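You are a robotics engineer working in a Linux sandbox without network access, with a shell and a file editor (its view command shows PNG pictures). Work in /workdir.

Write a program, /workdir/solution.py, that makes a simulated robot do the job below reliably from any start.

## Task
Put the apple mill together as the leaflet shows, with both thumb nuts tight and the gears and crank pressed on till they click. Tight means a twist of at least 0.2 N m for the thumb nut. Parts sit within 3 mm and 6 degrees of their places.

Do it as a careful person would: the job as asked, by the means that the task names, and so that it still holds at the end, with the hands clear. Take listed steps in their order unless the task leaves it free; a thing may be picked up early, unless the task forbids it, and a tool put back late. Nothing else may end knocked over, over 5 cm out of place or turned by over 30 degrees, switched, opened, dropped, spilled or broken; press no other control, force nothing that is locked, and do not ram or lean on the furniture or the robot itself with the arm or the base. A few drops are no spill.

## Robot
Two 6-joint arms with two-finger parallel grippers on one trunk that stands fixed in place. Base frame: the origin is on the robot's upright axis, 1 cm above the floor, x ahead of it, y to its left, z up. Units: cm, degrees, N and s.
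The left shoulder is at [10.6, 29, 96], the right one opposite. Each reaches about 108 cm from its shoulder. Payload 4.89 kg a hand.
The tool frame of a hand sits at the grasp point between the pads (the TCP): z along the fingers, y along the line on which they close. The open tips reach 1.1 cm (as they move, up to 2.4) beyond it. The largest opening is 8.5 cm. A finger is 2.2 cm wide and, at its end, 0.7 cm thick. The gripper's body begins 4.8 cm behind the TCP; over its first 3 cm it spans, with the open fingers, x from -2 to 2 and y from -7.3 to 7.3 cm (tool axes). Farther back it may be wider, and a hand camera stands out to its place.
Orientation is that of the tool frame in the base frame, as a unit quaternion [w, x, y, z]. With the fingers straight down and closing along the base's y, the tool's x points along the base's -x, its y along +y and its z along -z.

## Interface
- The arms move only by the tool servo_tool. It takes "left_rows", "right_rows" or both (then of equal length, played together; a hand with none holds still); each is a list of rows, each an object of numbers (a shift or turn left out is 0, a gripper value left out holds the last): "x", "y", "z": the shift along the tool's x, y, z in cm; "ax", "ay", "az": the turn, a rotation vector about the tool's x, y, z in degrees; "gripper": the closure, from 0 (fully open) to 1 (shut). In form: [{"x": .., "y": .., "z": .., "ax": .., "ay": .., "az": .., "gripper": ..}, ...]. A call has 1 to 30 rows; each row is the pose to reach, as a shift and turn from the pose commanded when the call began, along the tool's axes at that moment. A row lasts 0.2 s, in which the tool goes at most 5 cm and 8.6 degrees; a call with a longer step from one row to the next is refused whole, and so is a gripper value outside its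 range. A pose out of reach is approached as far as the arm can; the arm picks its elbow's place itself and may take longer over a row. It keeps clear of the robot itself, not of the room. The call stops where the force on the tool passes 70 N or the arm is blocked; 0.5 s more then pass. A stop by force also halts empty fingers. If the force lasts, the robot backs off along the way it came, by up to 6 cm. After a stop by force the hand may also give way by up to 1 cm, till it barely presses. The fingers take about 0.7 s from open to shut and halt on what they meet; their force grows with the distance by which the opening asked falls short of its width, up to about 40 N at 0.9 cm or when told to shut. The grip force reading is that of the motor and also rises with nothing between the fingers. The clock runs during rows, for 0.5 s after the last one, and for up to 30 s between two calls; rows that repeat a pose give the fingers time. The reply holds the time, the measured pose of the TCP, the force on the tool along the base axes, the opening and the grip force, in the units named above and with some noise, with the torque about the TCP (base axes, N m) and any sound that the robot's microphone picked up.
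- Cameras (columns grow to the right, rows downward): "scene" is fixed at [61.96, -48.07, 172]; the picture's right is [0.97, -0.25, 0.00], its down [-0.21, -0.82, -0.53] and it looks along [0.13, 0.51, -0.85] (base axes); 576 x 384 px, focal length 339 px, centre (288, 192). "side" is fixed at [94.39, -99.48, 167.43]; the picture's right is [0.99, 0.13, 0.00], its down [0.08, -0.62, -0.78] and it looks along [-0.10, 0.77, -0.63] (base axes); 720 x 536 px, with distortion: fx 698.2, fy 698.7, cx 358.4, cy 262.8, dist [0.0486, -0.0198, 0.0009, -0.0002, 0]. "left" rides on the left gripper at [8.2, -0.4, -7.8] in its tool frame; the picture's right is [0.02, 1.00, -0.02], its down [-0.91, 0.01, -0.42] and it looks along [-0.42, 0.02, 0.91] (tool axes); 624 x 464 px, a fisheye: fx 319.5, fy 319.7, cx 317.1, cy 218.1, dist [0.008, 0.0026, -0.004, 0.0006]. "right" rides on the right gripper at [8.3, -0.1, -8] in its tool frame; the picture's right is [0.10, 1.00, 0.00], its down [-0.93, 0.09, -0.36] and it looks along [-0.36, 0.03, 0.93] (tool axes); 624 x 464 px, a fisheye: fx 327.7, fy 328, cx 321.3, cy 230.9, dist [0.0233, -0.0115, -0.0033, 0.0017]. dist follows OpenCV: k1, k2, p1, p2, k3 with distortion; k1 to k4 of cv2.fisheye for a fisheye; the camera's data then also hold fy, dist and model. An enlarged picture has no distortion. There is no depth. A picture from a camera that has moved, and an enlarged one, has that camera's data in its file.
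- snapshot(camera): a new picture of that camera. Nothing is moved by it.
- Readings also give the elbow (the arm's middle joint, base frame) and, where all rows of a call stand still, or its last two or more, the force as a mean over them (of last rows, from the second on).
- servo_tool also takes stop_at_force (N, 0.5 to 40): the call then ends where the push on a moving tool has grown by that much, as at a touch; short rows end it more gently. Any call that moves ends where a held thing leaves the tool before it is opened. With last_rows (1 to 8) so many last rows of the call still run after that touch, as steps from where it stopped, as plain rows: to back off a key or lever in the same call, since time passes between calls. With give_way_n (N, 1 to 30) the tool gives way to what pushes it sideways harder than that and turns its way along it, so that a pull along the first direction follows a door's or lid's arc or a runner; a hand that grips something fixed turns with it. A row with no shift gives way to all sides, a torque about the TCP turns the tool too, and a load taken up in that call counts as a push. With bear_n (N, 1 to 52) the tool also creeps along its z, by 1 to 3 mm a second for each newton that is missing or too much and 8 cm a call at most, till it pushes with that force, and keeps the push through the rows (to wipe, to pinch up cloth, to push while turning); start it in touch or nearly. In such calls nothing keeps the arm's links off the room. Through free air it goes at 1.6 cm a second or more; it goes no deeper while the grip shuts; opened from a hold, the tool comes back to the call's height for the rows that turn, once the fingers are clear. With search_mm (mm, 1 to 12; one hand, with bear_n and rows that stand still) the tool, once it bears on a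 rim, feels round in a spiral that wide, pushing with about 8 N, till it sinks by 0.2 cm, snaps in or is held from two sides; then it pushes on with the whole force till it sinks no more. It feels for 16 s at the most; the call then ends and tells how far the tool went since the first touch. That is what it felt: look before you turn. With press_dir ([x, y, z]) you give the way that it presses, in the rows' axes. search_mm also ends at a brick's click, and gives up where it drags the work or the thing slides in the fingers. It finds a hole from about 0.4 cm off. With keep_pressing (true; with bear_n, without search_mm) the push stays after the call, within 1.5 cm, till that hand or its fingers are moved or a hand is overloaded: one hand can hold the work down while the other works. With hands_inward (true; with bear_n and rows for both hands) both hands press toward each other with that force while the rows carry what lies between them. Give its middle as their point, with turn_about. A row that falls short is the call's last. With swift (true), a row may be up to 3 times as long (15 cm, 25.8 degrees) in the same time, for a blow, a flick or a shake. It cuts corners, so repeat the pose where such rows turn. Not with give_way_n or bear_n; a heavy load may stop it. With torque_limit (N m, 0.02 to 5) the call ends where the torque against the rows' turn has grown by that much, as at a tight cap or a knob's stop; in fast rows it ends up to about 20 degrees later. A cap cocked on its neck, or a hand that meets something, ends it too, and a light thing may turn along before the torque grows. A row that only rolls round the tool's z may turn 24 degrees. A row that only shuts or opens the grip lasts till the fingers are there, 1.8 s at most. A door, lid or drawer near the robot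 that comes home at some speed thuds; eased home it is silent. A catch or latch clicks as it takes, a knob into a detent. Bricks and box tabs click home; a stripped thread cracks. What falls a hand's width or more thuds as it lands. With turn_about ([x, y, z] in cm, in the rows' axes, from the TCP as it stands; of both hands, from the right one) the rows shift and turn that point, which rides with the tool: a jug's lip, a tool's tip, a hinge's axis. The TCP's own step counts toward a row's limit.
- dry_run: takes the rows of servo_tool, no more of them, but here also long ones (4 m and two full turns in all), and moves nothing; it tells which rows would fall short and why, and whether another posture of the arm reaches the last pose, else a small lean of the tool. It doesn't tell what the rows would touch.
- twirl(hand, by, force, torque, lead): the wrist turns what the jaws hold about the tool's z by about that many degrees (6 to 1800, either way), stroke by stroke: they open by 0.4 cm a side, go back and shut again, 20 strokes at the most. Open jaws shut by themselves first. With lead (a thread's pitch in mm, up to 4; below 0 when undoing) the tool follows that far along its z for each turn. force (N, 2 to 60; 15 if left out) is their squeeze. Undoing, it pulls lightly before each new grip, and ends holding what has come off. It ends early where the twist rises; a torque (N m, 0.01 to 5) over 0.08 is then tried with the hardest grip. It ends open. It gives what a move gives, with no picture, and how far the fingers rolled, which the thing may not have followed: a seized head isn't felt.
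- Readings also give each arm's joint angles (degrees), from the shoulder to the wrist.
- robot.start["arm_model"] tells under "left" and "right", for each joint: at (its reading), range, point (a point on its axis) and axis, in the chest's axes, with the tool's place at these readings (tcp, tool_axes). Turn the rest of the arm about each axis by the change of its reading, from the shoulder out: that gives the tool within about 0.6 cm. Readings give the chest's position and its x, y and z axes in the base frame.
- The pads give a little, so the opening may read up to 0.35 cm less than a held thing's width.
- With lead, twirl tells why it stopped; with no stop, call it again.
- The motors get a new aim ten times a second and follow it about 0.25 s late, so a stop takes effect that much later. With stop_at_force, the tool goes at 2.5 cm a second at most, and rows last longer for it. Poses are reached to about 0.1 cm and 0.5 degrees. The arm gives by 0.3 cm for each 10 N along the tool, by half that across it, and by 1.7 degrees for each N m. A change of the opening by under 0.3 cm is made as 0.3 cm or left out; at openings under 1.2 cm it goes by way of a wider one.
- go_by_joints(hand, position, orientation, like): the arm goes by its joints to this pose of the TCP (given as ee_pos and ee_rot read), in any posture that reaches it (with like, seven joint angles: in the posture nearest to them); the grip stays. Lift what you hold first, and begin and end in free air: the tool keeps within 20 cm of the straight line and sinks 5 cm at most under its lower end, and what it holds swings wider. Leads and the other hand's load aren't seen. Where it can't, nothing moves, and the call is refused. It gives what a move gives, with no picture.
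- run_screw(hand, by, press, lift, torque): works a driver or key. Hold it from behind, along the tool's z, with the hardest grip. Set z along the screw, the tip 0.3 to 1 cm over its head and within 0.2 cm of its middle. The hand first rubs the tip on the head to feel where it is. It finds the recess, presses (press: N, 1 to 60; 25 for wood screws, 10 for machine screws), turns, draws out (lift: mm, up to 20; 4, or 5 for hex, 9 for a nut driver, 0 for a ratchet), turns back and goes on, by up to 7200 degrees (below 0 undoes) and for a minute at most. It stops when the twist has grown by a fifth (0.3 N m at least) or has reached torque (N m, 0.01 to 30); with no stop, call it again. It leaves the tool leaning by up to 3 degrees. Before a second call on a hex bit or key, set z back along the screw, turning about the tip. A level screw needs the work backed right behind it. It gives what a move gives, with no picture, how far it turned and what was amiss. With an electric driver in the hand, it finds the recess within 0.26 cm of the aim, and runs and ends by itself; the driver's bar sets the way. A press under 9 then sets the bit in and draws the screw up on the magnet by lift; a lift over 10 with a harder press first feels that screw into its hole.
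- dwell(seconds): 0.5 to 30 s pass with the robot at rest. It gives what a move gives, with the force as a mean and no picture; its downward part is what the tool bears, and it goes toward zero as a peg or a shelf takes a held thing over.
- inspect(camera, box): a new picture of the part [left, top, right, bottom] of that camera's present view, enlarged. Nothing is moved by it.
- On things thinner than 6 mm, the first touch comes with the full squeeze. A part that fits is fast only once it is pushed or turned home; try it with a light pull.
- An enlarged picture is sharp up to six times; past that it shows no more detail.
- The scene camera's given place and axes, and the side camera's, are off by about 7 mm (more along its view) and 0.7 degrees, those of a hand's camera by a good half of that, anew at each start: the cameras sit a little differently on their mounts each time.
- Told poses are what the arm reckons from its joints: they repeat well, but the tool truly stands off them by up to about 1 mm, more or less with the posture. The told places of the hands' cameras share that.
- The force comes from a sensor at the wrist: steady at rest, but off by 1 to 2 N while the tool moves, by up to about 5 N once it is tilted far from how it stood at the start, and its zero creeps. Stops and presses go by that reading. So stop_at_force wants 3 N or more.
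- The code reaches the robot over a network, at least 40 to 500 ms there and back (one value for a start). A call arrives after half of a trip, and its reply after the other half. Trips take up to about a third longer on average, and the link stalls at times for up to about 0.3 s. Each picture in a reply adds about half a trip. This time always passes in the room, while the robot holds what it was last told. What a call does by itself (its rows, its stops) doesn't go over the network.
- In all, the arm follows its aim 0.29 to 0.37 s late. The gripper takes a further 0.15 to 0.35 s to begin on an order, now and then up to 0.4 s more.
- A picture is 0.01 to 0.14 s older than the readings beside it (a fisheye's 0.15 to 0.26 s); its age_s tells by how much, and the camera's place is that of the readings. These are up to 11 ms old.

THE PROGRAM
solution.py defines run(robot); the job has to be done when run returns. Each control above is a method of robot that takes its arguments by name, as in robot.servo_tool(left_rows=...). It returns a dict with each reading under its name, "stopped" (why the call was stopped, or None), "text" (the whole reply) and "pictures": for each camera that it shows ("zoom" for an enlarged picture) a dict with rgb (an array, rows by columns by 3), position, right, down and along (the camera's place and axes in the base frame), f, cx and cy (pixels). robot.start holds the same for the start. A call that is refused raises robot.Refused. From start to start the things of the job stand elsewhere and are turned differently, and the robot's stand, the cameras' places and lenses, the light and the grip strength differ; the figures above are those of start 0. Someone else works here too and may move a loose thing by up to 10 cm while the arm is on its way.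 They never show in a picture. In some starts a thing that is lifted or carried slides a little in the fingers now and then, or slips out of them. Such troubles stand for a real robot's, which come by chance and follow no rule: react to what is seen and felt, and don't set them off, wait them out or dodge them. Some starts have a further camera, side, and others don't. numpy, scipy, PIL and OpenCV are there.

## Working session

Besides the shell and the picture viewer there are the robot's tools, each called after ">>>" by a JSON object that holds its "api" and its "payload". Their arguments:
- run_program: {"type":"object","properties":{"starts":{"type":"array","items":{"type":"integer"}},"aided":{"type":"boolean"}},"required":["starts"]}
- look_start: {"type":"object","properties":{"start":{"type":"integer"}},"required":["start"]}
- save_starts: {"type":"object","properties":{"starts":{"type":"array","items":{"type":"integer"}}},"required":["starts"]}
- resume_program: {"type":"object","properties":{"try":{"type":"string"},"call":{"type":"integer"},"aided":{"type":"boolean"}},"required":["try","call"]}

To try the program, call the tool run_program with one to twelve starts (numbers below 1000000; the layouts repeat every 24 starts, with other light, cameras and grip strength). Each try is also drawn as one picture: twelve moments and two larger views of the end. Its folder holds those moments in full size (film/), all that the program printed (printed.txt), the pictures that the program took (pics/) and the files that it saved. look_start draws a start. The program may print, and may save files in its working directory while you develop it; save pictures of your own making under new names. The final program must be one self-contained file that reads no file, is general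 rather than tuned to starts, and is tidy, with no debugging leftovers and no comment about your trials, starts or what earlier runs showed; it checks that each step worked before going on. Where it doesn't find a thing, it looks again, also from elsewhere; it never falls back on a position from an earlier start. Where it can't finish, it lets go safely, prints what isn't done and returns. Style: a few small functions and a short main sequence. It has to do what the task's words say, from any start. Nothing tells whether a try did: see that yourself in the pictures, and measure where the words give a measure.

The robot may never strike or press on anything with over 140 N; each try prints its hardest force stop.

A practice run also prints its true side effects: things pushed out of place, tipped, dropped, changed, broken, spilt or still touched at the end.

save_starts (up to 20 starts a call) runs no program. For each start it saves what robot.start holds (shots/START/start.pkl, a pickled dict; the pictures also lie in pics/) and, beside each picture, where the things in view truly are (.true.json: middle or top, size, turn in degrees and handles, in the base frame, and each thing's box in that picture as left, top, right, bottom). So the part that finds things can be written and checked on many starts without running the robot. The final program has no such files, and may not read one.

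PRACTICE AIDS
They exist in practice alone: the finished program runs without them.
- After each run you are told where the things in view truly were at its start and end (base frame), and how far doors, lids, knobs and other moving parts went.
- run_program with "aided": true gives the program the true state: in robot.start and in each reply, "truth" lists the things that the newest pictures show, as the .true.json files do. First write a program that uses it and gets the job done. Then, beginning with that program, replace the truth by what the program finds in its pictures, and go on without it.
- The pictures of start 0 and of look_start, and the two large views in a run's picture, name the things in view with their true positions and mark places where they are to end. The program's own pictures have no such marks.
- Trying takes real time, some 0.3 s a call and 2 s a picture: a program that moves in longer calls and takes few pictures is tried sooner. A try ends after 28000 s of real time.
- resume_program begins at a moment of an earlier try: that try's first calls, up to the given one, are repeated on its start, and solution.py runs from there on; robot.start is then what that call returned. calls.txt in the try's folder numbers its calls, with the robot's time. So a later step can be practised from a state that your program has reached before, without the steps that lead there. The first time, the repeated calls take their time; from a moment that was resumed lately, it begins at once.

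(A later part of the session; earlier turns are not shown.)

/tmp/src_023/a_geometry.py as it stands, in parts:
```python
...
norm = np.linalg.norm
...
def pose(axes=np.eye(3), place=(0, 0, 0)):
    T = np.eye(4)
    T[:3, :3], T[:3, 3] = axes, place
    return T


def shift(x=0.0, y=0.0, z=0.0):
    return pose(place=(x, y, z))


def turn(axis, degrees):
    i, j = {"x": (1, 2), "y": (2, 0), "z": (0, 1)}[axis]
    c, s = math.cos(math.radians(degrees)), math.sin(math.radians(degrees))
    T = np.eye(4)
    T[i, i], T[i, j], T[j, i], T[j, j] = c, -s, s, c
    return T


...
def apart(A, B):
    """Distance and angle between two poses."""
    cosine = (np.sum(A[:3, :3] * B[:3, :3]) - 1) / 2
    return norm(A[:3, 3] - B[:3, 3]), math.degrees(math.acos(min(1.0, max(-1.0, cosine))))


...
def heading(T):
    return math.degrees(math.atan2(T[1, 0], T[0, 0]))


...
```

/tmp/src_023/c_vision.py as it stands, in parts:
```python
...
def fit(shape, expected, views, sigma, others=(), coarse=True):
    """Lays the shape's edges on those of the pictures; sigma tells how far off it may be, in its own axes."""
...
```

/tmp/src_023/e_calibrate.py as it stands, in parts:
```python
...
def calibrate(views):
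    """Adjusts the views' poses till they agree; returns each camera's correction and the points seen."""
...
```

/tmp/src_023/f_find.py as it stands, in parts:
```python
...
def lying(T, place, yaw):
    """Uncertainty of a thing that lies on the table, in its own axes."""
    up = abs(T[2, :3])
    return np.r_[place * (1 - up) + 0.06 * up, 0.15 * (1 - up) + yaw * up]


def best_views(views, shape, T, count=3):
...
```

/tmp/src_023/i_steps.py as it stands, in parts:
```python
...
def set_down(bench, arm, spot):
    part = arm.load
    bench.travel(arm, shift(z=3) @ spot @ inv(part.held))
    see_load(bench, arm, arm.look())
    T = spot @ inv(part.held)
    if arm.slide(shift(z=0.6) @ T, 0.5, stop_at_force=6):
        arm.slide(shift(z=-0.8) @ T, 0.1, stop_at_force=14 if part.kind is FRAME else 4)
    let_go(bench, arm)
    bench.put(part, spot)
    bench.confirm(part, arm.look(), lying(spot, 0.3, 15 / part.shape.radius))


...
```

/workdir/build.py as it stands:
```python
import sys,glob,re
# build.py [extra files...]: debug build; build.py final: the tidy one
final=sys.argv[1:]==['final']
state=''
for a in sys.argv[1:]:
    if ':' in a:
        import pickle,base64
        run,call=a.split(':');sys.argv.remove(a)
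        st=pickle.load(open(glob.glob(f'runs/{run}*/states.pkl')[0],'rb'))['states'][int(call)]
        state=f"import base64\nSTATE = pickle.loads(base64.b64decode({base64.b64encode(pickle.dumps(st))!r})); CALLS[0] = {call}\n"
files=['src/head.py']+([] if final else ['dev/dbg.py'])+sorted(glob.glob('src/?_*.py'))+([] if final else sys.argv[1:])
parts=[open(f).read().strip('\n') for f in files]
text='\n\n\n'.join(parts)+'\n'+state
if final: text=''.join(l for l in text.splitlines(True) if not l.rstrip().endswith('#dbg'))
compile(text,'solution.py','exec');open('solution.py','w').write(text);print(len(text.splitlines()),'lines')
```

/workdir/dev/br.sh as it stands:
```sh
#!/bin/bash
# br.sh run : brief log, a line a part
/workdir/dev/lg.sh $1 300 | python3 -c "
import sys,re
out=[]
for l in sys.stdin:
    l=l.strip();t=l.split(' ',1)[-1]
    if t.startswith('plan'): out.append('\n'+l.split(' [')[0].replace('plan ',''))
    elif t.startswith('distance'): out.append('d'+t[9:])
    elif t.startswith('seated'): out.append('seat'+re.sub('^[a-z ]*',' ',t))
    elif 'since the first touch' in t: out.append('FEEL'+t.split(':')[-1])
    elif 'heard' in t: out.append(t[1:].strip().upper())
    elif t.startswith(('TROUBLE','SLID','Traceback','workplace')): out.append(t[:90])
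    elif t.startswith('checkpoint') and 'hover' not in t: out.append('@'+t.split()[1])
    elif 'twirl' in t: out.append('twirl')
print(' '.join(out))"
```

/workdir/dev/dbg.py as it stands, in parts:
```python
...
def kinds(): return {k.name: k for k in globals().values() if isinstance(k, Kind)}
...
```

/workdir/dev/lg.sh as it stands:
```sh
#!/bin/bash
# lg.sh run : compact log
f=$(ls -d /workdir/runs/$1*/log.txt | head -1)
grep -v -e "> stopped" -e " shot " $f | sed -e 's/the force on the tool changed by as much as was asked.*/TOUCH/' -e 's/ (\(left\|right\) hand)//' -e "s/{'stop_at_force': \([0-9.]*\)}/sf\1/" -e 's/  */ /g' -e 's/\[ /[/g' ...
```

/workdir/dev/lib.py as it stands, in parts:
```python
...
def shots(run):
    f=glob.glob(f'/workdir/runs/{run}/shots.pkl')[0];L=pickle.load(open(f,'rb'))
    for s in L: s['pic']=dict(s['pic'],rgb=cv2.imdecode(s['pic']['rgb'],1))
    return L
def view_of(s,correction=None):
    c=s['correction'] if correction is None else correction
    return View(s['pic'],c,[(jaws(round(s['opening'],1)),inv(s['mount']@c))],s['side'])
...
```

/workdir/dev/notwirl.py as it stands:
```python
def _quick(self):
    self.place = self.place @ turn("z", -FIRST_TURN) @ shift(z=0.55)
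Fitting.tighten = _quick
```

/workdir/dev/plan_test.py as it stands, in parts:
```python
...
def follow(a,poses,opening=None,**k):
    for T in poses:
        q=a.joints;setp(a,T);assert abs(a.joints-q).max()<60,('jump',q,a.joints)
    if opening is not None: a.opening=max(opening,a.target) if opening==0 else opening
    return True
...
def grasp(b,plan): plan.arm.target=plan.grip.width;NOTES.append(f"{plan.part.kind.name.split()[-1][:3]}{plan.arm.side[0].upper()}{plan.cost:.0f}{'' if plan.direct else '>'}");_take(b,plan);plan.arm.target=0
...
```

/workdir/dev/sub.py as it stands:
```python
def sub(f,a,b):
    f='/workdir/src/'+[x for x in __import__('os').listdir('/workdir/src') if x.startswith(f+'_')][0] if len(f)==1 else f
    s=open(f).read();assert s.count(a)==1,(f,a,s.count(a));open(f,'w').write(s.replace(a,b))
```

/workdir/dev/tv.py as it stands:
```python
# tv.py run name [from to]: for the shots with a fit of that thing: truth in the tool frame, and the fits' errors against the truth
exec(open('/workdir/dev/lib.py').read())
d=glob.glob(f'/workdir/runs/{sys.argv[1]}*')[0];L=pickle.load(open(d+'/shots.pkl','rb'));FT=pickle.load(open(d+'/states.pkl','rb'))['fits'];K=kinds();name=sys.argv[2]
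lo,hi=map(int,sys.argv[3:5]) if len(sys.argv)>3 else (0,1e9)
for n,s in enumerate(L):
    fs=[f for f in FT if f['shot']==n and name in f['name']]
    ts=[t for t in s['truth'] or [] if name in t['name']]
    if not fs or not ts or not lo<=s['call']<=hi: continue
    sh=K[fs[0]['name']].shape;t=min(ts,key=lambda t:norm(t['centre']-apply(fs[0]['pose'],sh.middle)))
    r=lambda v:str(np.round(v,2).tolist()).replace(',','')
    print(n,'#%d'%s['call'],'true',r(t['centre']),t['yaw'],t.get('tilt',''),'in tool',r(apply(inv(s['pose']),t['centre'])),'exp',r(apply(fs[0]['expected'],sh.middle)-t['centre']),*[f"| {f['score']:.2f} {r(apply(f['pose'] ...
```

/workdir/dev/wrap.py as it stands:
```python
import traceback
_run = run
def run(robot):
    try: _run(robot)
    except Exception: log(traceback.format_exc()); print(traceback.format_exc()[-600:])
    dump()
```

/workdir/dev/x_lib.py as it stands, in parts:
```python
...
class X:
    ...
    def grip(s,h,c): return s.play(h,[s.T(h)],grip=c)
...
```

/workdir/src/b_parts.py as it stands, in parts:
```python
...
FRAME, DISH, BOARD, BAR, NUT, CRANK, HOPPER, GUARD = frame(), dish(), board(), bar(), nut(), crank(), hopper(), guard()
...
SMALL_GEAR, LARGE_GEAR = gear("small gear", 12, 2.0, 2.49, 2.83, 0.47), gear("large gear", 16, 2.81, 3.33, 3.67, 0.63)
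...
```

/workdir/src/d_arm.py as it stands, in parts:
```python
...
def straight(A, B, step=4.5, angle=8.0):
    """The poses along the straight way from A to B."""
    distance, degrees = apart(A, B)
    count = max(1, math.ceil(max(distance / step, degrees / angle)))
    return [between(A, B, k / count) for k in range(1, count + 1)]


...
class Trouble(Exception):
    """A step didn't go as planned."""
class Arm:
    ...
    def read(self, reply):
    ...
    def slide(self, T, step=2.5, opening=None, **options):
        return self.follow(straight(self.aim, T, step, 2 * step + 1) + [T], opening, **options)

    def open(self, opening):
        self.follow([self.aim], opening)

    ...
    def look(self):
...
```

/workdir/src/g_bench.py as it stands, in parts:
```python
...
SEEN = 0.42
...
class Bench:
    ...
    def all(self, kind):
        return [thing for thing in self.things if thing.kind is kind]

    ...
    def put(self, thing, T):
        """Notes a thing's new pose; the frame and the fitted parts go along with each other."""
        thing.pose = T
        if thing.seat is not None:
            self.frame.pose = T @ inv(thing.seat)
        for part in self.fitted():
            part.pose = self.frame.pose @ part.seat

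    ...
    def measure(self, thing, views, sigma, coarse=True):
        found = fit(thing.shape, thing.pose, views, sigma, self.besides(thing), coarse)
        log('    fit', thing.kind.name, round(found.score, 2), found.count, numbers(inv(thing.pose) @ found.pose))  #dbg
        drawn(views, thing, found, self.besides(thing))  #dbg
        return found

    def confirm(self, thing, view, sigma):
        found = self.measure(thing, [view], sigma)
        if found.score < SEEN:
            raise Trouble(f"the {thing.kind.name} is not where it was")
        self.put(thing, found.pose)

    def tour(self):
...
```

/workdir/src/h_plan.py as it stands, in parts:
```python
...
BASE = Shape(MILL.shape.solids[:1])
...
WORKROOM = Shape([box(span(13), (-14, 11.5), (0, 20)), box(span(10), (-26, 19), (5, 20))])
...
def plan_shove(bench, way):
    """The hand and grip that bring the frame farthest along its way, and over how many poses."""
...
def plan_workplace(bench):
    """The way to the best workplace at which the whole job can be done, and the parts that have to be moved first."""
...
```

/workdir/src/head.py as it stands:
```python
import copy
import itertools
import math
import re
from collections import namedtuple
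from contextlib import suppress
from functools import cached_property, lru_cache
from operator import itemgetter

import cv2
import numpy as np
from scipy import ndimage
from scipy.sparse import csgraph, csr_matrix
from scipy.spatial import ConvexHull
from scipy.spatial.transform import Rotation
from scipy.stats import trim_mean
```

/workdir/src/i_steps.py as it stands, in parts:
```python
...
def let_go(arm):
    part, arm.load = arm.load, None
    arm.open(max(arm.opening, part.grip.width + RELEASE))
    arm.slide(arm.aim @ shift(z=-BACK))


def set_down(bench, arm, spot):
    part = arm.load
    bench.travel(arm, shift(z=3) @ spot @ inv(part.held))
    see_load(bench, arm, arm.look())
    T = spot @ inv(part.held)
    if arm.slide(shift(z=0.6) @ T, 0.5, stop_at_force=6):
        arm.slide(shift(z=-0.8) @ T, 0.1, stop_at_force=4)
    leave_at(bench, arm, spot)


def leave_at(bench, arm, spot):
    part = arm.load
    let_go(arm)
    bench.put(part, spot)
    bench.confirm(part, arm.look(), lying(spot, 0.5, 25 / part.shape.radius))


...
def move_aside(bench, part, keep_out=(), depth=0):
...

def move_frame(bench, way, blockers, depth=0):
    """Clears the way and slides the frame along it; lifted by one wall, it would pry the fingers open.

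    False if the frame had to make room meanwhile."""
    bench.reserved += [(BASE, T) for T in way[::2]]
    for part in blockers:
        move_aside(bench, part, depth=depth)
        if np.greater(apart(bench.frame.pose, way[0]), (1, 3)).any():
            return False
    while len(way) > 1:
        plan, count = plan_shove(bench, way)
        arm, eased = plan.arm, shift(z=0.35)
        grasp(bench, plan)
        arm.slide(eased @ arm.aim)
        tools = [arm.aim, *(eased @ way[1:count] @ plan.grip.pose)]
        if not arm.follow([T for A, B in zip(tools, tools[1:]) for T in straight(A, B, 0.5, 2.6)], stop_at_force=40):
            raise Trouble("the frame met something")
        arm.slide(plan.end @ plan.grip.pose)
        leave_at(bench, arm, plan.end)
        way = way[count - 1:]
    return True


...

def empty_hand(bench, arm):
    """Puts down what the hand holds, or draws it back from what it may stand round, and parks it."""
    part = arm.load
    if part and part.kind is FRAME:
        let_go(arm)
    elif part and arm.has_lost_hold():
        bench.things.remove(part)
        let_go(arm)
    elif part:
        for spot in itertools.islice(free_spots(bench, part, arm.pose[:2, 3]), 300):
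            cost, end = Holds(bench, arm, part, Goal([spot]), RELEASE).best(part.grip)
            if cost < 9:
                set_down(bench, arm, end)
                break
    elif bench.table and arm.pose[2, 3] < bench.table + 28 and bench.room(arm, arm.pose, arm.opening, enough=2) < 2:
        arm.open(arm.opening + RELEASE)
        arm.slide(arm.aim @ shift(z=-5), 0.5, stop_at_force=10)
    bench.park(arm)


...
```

```bash
cd /workdir && dev/br.sh 025_start1; dev/lg.sh 025_start1 170 | grep -A17 "plan frame"; python3 dev/tv.py 025_start1 frame | tail -8
```

```text
@34 
286 frame right .5 direct TROUBLE the frame is not where it was @79 
400 small gear right 6.0 direct 
430 frame right .2 direct @107
 286 plan frame right .5 direct [79.49 12.2 73.85] tool z [.25 -.06 -.97] [.25 -.06 -.97]
 304 #35 l 23 at [40.03 67.97 112.99] err [0 -.04 .01 -.26 .02 -.13] F [. -.6 .1] M [.11 .0 .0] w 8.51 
 308 #36 r 27 at [89.2 -24.12 94.99] err [.02 -.11 .15 .31 .25 .26] F [-.1 .2 .] M [-.05 .01 -.01] w 3.44 
 310 fit frame .74 1067 [.01 .08 -.01 .01 .06 .07]
 310 #38 r 3 at [90.28 -24.26 91.25] err [-.02 -.05 .02 .14 .08 -.22] F [-.1 .5 .4] M [-.08 .01 -.01] w 3.44 
 312 #39 r 12 sf6 at [91.51 -24.59 86.36] err [.01 -.06 .08 .14 .08 -.22] F [. . .4] M [-.01 .04 .01] w 3.44 
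 313 #40 r 1 at [91.54 -24.53 86.4] err [-.02 .03 . .01 -.01 -.18] F [1. 1.7 1.3] M [.18 .29 .01] w 1.81 
 315 #41 r 2 at [91.53 -24.53 86.4] err [.08 .02 .34 .02 -.01 -.07] F [-.5 .4 -6.] M [.21 .6 -.03] w 1.81 
 322 #42 r 30 sf40 at [81.72 -16.67 86.81] err [-.45 -.79 .11 1.15 -.51 2.96] F [-2. -17.8 -2.] M [.22 -.19 -1.55] w 1.89 
 330 #43 r 30 sf40 at [81.72 -2.11 87.13] err [-.57 -.93 -.19 1.4 -.44 2.11] F [.1 -24.5 1.2] M [-.15 .1 -1.08] w 1.81 
 334 #44 r 17 sf40 at [78.01 4.58 86.88] err [-.73 -.67 .11 1.38 -.77 3.17] F [8.1 -19.7 -3.8] M [-.57 -.24 -1.65] w 1.96 
 335 #45 r 2 at [78.01 4.57 86.88] err [-.82 -.68 -.23 1.25 -.76 3.08] F [9. -19.7 .9] M [-.25 -.1 -1.64] w 1.96 
 336 #46 r 1 at [77.62 5.02 86.79] err [-.25 -.34 -.27 .5 -.35 .48] F [-.8 -11.8 .2] M [-.26 .01 -.17] w 2.66 
 337 #47 r 5 at [75.2 6.11 95.25] err [.08 .12 -.12 .02 .05 .07] F [. . -.1] M [-.02 .0 .0] w 2.59 
 339 fit frame .11 1071 [.06 .32 -.01 .03 -.01 -.14]
 339 TROUBLE the frame is not where it was
 343 #49 r 30 at [42.1 -67.57 113.22] err [.07 .01 -.15 .06 -.36 .15] F [.5 . .3] M [.0 .07 .01] w 2.59 
 344 #50 r 4 at [40.03 -67.94 112.99] err [.02 .06 .01 .09 .21 .03] F [.4 .1 .2] M [-.01 .06 .01] w 2.59 
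--
 430 plan frame right .2 direct [73.85 -13.39 73.78] tool z [0 0 -1.] [0 0 -1.]
 432 #95 r 13 at [79.24 4.04 95.28] err [-.03 -.04 -.1 -.13 -.29 .11] F [. .1 .3] M [.0 .02 .01] w 3.26 
 434 fit frame .76 1005 [-.05 .06 .07 .04 .07 -.06]
 435 #97 r 3 at [79.27 4.16 91.25] err [-.04 .05 0 -.34 .15 .16] F [-.2 -.3 .6] M [.05 -.02 .03] w 3.26 
 436 #98 r 12 sf6 at [79.25 4.15 86.28] err [-.03 .04 -.03 -.34 .15 .04] F [-.2 -.2 .7] M [.02 -.02 .02] w 3.26 
 438 #99 r 1 at [79.23 4.1 86.28] err [-.03 -.01 -.03 -.2 .15 -.07] F [-2.2 -2.7 .4] M [-.03 -.44 -.02] w 1.81 
 439 #100 r 2 at [79.22 4.1 86.28] err [-.02 -.02 .32 -.22 .03 -.07] F [.1 -.6 -6.3] M [-.08 .33 .13] w 1.81 
 446 #101 r 30 sf40 at [77.06 -8.49 86.16] err [.4 .55 .37 -.39 .8 -.82] F [-3.2 14.9 -11.5] M [.23 .13 .45] w 1.81 
 453 #102 r 28 sf40 at [71.13 -19.43 86.18] err [.28 .44 .35 -.32 .56 -.25] F [-.6 13.3 -11.8] M [.19 .39 .23] w 1.81 
 454 #103 r 2 at [71.13 -19.45 86.19] err [.28 .42 -.01 -.34 .44 -.25] F [-1.3 12.8 -8.3] M [.14 .07 .22] w 1.81 
 455 #104 r 1 at [71.14 -19.44 86.21] err [.27 .44 -.03 -.32 .56 -.25] F [-.1 .3 -.1] M [-.05 .02 .0] w 2.55 
 456 #105 r 5 at [71.21 -19.89 95.39] err [-.14 -.36 -.21 .07 -.2 .27] F [-.6 -.2 .2] M [.03 -.08 .0] w 2.55 
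 457 fit frame .76 984 [-.69 .47 .06 .06 .06 .26]
 460 #107 r 23 at [39.92 -67.93 113.11] err [.11 -.01 -.11 .26 .02 -.08] F [-.4 -.5 .5] M [.06 -.04 .01] w 2.55 
 460 checkpoint 107 stood
16 #37 true [93.2 -19.0 81.0] -14.0 0 in tool [1.05 6.04 14.15] exp [-0.01 -0.0 0.0] | 0.74 [0.03 0.07 -0.0]
17 #48 true [81.4 9.5 81.0] -22.0 0 in tool [-1.34 4.83 15.07] exp [-2.21 1.5 0.0] | 0.11 [-2.09 1.79 -0.01]
31 #79 true [81.4 9.5 81.0] -22.0 0 in tool [-13.63 -26.58 24.0] exp [-2.21 1.5 0.0] | 0.17 [-2.19 1.43 -0.02]
35 #96 true [81.4 9.5 81.0] -22.0 0 in tool [0.11 5.92 14.29] exp [-0.01 -0.03 -0.07] | 0.76 [-0.03 0.05 0.01]
36 #106 true [72.9 -13.9 81.0] -21.0 0 in tool [0.66 6.27 14.34] exp [0.49 -0.63 -0.07] | 0.76 [0.03 0.05 -0.0]
```

```bash
cd /workdir && cat > /tmp/e.py <<'E'
exec(open('dev/sub.py').read())
sub('g','''        found = self.measure(thing, [view], sigma)
        if found.score < SEEN:
            raise Trouble(f"the {thing.kind.name} is not where it was")
        self.put(thing, found.pose)
''','''        for wider in (1, 3):
            found = self.measure(thing, [view], wider * sigma)
            if found.score > SEEN:
                return self.put(thing, found.pose)
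        raise Trouble(f"the {thing.kind.name} is not where it was")
''')
sub('i','shift(z=0.35)','shift(z=0.8)')
sub('i','''    leave_at(bench, arm, spot)


def leave_at(bench, arm, spot):
    part = arm.load
''','')
sub('i','lying(spot, 0.5, 25 / part.shape.radius)','lying(spot, 0.3, 15 / part.shape.radius)')
s=open('src/i_steps.py').read()
a=s.index('def move_frame(');b=s.index('def empty_hand(')
s=s[:a]+'''def stands_at(thing, T):
    return np.less(apart(thing.pose, T), (1.5, 4)).all()


def move_frame(bench, way, blockers, depth=0):
    """Clears the way and slides the frame along it; lifted by one wall, it would pry the fingers open."""
    frame, eased = bench.frame, shift(z=0.8)
    bench.reserved += [(BASE, T) for T in way[::2]]
    for part in blockers:
        if stands_at(frame, way[0]):
            move_aside(bench, part, depth=depth)
    while len(way) > 1 and stands_at(frame, way[0]):
        plan, count = plan_shove(bench, way)
        arm, tools = plan.arm, eased @ way[:count] @ plan.grip.pose
        grasp(bench, plan)
        arm.slide(eased @ arm.aim)
        arm.follow([T for A, B in zip([arm.aim, *tools[1:]], tools[1:]) for T in straight(A, B, 0.5, 2.6)], stop_at_force=40)
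        arm.slide(shift(z=tools[0, 2, 3] - eased[2, 3] - arm.pose[2, 3]) @ arm.pose, 0.3)
        let_go(arm)
        frame.pose = shift(*frame.pose[:2, 3], bench.table) @ turn("z", heading(frame.pose))
        bench.confirm(frame, arm.look(), lying(frame.pose, 0.5, 1.5))
        way = way[count - 1:]


def stand_frame(bench):
    """Stands the frame where both arms can work on it, after moving the parts that it would hit or hem in."""
    for _ in range(5):
        way, blockers = plan_workplace(bench)
        bench.reserved = [(WORKROOM, way[-1])]
        move_frame(bench, way, blockers)
        if stands_at(bench.frame, way[-1]):
            return
    raise Trouble("the frame can't be brought to a workplace")


'''+s[b:]
open('src/i_steps.py','w').write(s)
E
python3 /tmp/e.py; timeout 100 python3 dev/plan_test.py 7; cat > /tmp/t.py <<'E'
exec(open('/workdir/dev/lib.py').read())
for run in ('024_start0','023_start0','023_start2','023_start4','022_start10','024_start1'):
    L=shots(run);S=pickle.load(open(f'/workdir/runs/{run}/states.pkl','rb'));FT=S['fits'];K=kinds()
    st=S['states'][min(S['states'])];views=[view_of(s) for s in L[2:16]];calibrate(views)
    for n,T,seat,g in st['things']:
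        k=K[n]
        if k not in (NUT,SMALL_GEAR,LARGE_GEAR): continue
        h=k.shape.corners[:,2].max();flip=shift(z=h)@turn('x',180)
        oth=[(K[m].shape,U) for m,U,_,_ in st['things'] if U is not T]
        out=[]
        close=[f for f in FT if f['name']==n and f['shot']>15 and norm((f['pose']-T)[:3,3])<.6 and norm(L[f['shot']]['pose'][:3,3]-T[:3,3])<16]
        for vs,T0 in ((best_views(views,k.shape,T),T),*[([view_of(L[f['shot']])],f['pose']) for f in close[:1]]):
            out.append([(round(f.score,2),f.count) for P in (T0,T0@flip) for f in [fit(k.shape,P,vs,lying(P,.3,30/k.shape.radius),oth)]])
        print(run,n,out)
E
python3 /tmp/t.py
```

```text
7 [ 91. -27.] -94 -> [ 78. -21.] -12 nutR0 fraR0 disR3 rolR0 rolR3 boaL2 boaR1 barR2 barR2 nutR1 nutR1 geaR5 geaR6 craR19> craR8 hopL2 guaL2 ok 9 s
024_start0 large gear [[(0.52, 1070), (0.4, 940)], [(0.6, 410), (0.28, 375)]]
024_start0 small gear [[(0.57, 1029), (0.41, 883)], [(0.59, 318), (0.33, 278)]]
024_start0 thumb nut [[(0.8, 296), (0.5, 433)], [(0.74, 104), (0.42, 153)]]
024_start0 thumb nut [[(0.72, 315), (0.41, 466)], [(0.7, 103), (0.38, 153)]]Traceback (most recent call last):
  File "/tmp/t.py", line 4, in <module>
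    st=S['states'][min(S['states'])];views=[view_of(s) for s in L[2:16]];calibrate(views)
                                                                         ~~~~~~~~~^^^^^^^
  File "/workdir/src/e_calibrate.py", line 50, in calibrate
    log('calibration', len(i), (abs(miss) < 0.1).sum(), np.bincount(np.r_[i, j][np.tile(abs(miss) < 0.1, 2)]), [(errors[hands == h].mean(0), errors[hands == h].std(0)) for h in HANDS])  #dbg
    ~~~^^^^^^^^^^^^^^^^^^^^^^^^^^^^^^^^^^^^^^^^^^^^^^^^^^^^^^^^^^^^^^^^^^^^^^^^^^^^^^^^^^^^^^^^^^^^^^^^^^^^^^^^^^^^^^^^^^^^^^^^^^^^^^^^^^^^^^^^^^^^^^^^^^^^^^^^^^^^^^^^^^^^^^^^^^^^^^^^^
  File "/workdir/dev/dbg.py", line 7, in log
    def log(*a): print(f'{time.time() - T0:5.0f}', *a, file=LOG, flush=True)
                         ^^^^^^^^^^^^^^^^^^^^^^^
TypeError: unsupported format string passed to numpy.ndarray.__format__
```

```bash
cd /workdir && sed -i 's/T0/TT/g' /tmp/t.py; python3 /tmp/t.py | tail -20; python3 build.py dev/notwirl.py dev/wrap.py
```

```text
023_start0 large gear [[(0.52, 1073), (0.4, 941)], [(0.54, 413), (0.25, 385)]]
023_start0 small gear [[(0.61, 890), (0.43, 751)], [(0.59, 306), (0.31, 269)]]
023_start0 thumb nut [[(0.8, 296), (0.48, 437)], [(0.61, 109), (0.31, 147)]]
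023_start0 thumb nut [[(0.72, 315), (0.42, 464)], [(0.69, 104), (0.36, 153)]]
023_start2 large gear [[(0.47, 1116), (0.35, 980)], [(0.61, 373), (0.28, 320)]]
023_start2 small gear [[(0.47, 985), (0.33, 861)], [(0.58, 293), (0.27, 277)]]
023_start2 thumb nut [[(0.79, 282), (0.43, 407)], [(0.62, 86), (0.36, 121)]]
023_start2 thumb nut [[(0.73, 297), (0.4, 431)], [(0.67, 104), (0.39, 153)]]
023_start4 large gear [[(0.49, 1272), (0.36, 1129)], [(0.57, 412), (0.26, 394)]]
023_start4 small gear [[(0.6, 857), (0.46, 714)], [(0.56, 291), (0.22, 278)]]
023_start4 thumb nut [[(0.83, 280), (0.49, 403)], [(0.69, 104), (0.38, 153)]]
023_start4 thumb nut [[(0.81, 259), (0.49, 377)], [(0.76, 104), (0.45, 154)]]
022_start10 large gear [[(0.55, 1072), (0.4, 955)], [(0.64, 379), (0.3, 321)]]
022_start10 small gear [[(0.56, 1009), (0.36, 880)], [(0.58, 298), (0.27, 279)]]
022_start10 thumb nut [[(0.74, 291), (0.41, 427)], [(0.7, 103), (0.41, 153)]]
022_start10 thumb nut [[(0.7, 317), (0.44, 465)], [(0.72, 104), (0.38, 153)]]
024_start1 large gear [[(0.55, 1227), (0.37, 1102)]]
024_start1 small gear [[(0.58, 944), (0.41, 859)]]
024_start1 thumb nut [[(0.76, 318), (0.42, 469)]]
024_start1 thumb nut [[(0.68, 317), (0.47, 464)], [(0.69, 104), (0.38, 154)]]
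1905 lines
```

>>> {"api": "run_program", "payload": {"starts": [5,6,7], "aided": true}}

```text
start 5: the program ran to its end; ended at 1304 s after 506 calls; force stops 0; side effects: none; picture: runs/026_start5/film.png
truly, at the start (base frame, cm): mill frame middle [79.4, -4.3, 80.5], turned -98.0 degrees; pulp dish middle [63.4, 20.1, 75.7], turned -90.0 degrees; long roller middle [91.3, 21.1, 77.4], turned 159.0 degrees; short roller middle [99.3, 16.8, 77.4], turned 159.0 degrees; scraper board middle [64.9, 30.6, 77.8], turned -96.0 degrees; bearing bar middle [94.1, -45.8, 74.0], turned -29.0 degrees; scraper board middle [66.3, 37.2, 77.8], turned -121.0 degrees; bearing bar middle [78.0, -40.5, 74.0], turned 8.0 degrees; hopper middle [81.2, -24.6, 77.7], turned -4.0 degrees; finger guard middle [85.2, 39.3, 74.5], turned -144.0 degrees; large gear middle [59.6, -7.6, 74.8], turned -126.0 degrees; small gear middle [80.4, 22.6, 74.8], turned -12.0 degrees; crank middle [77.6, -45.4, 74.6], turned -131.0 degrees; thumb nut middle [65.5, -27.0, 74.4], turned -62.0 degrees; thumb nut middle [62.4, 5.8, 74.4], turned 107.0 degrees
truly, at the end (base frame, cm): mill frame middle [76.7, -16.7, 80.5], turned -31.0 degrees; pulp dish middle [77.4, -15.6, 77.1], turned 149.0 degrees; long roller middle [79.0, -18.5, 84.9], turned -31.0 degrees; short roller middle [74.6, -14.6, 84.9], turned -31.0 degrees; scraper board middle [83.0, -19.0, 85.8], turned -31.0 degrees; bearing bar middle [73.7, -21.7, 86.2], turned -31.0 degrees; scraper board middle [71.7, -12.2, 85.8], turned -31.0 degrees; bearing bar middle [81.0, -9.5, 86.2], turned -31.0 degrees; hopper middle [77.2, -15.6, 92.2], turned -31.0 degrees; finger guard middle [77.3, -15.6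, 96.2], turned 149.0 degrees; large gear middle [75.0, -25.3, 84.9], turned 149.0 degrees; small gear middle [70.0, -22.3, 84.9], turned 149.0 degrees; crank middle [72.8, -29.0, 81.9], turned -31.0 degrees; thumb nut middle [73.8, -21.7, 88.5], turned 131.0 degrees; thumb nut middle [81.0, -9.5, 88.5], turned 53.0 degrees
Mishap: the thumb nut slipped out of the fingers.
Mishap: the large gear slipped out of the fingers.
The mill is put together.

start 6: the program ran to its end; ended at 1022 s after 477 calls; force stops 0; side effects: none; picture: runs/026_start6/film.png
truly, at the start (base frame, cm): mill frame middle [82.3, -10.7, 80.4], turned -98.0 degrees; pulp dish middle [65.5, 4.1, 75.5], turned -85.0 degrees; long roller middle [72.8, -37.9, 77.2], turned -91.0 degrees; short roller middle [74.2, -28.9, 77.2], turned -91.0 degrees; scraper board middle [68.9, 15.8, 77.6], turned -80.0 degrees; bearing bar middle [55.7, -44.8, 73.8], turned -97.0 degrees; scraper board middle [66.7, 25.8, 77.6], turned -85.0 degrees; bearing bar middle [73.4, -56.4, 73.8], turned 42.0 degrees; hopper middle [89.6, 14.9, 77.5], turned 92.0 degrees; finger guard middle [84.2, 31.2, 74.3], turned -167.0 degrees; large gear middle [59.1, -23.3, 74.6], turned -43.0 degrees; small gear middle [74.3, 10.5, 74.6], turned 106.0 degrees; crank middle [64.5, -46.2, 76.1], turned -85.0 degrees; thumb nut middle [63.9, -7.7, 74.2], turned 38.0 degrees; thumb nut middle [61.2, -56.4, 74.2], turned -67.0 degrees; roller rest middle [74.6, -33.5, 75.3], turned -91.0 degrees
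truly, at the end (base frame, cm): mill frame middle [70.3, -6.7, 80.4], turned -23.0 degrees; pulp dish middle [70.9, -5.5, 76.9], turned -22.0 degrees; long roller middle [72.9, -8.3, 84.7], turned -22.0 degrees; short roller middle [68.0, -5.0, 84.7], turned -22.0 degrees; scraper board middle [76.9, -8.2, 85.6], turned -22.0 degrees; bearing bar middle [73.5, 0.9, 86.0], turned 157.0 degrees; scraper board middle [64.7, -3.1, 85.6], turned -23.0 degrees; bearing bar middle [68.1, -12.2, 86.0], turned -23.0 degrees; hopper middle [89.6, 14.9, 77.5], turned 92.0 degrees; finger guard middle [84.2, 31.2, 74.3], turned -167.0 degrees; large gear middle [59.1, -23.3, 74.6], turned -43.0 degrees; small gear middle [89.9, 48.0, 74.6], turned 46.0 degrees; crank middle [64.5, -46.2, 76.1], turned -85.0 degrees; thumb nut middle [68.1, -12.2, 88.3], turned -71.0 degrees; thumb nut middle [77.9, 12.0, 74.6], turned -71.0 degrees
Mishap: the fingers met something on their way to the bearing bar.
Mishap: the thumb nut slipped out of the fingers.
Mishap: the thumb nut slipped out of the fingers.
Mishap: the thumb nut doesn't go into its place.
Mishap: the thumb nut is not where it was.
Mishap: the thumb nut is not to be seen.
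Not fitted: thumb nut, small gear, large gear, crank, hopper, finger guard.

start 7: the program ran to its end; ended at 942 s after 369 calls; force stops 0; side effects: none; picture: runs/026_start7/film.png
truly, at the start (base frame, cm): mill frame middle [89.4, -26.5, 82.0], turned -94.0 degrees; pulp dish middle [98.8, -7.2, 77.1], turned 69.0 degrees; long roller middle [91.4, -57.0, 78.9], turned -74.0 degrees; short roller middle [90.0, -48.0, 78.9], turned -74.0 degrees; scraper board middle [82.5, 3.3, 79.2], turned -88.0 degrees; bearing bar middle [82.2, -63.7, 75.5], turned 166.0 degrees; scraper board middle [85.5, 14.5, 79.2], turned -102.0 degrees; bearing bar middle [85.0, -76.7, 75.5], turned -15.0 degrees; hopper middle [108.3, 13.8, 79.1], turned -20.0 degrees; finger guard middle [75.3, 14.6, 76.0], turned 77.0 degrees; large gear middle [73.0, -51.9, 76.3], turned 54.0 degrees; small gear middle [68.8, -39.1, 76.3], turned -22.0 degrees; crank middle [61.6, -52.5, 76.1], turned -83.0 degrees; thumb nut middle [66.2, -66.0, 75.9], turned -172.0 degrees; thumb nut middle [70.9, -22.8, 75.9], turned 41.0 degrees; roller rest middle [91.8, -52.3, 77.0], turned -74.0 degrees
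truly, at the end (base frame, cm): mill frame middle [78.0, -19.6, 82.0], turned -15.0 degrees; pulp dish middle [78.4, -18.6, 78.5], turned -15.0 degrees; long roller middle [80.7, -20.9, 86.4], turned -15.0 degrees; short roller middle [75.4, -18.3, 86.4], turned -15.0 degrees; scraper board middle [84.7, -20.2, 87.2], turned 165.0 degrees; bearing bar middle [80.3, -11.6, 87.7], turned 165.0 degrees; scraper board middle [72.0, -16.8, 87.2], turned 165.0 degrees; bearing bar middle [76.5, -25.3, 87.7], turned -15.0 degrees; hopper middle [108.3, 13.8, 79.1], turned -20.0 degrees; finger guard middle [75.3, 14.6, 76.0], turned 77.0 degrees; large gear middle [73.0, -51.9, 76.3], turned 54.0 degrees; small gear middle [72.7, -28.6, 86.2], turned -174.0 degrees; crank middle [61.6, -52.5, 76.1], turned -83.0 degrees; thumb nut middle [80.2, -11.6, 90.0], turned 67.0 degrees; thumb nut middle [76.5, -25.3, 90.0], turned -102.0 degrees
Mishap: the scraper board slipped out of the fingers.
Mishap: the bearing bar slipped out of the fingers.
Mishap: the small gear slipped out of the fingers.
Mishap: the frame is not where it was.
Mishap: there is no free way for the right arm.
Mishap: there is no free way for the right arm.
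Mishap: there is no free way for the right arm.
Not fitted: small gear, large gear, crank, hopper, finger guard.
```

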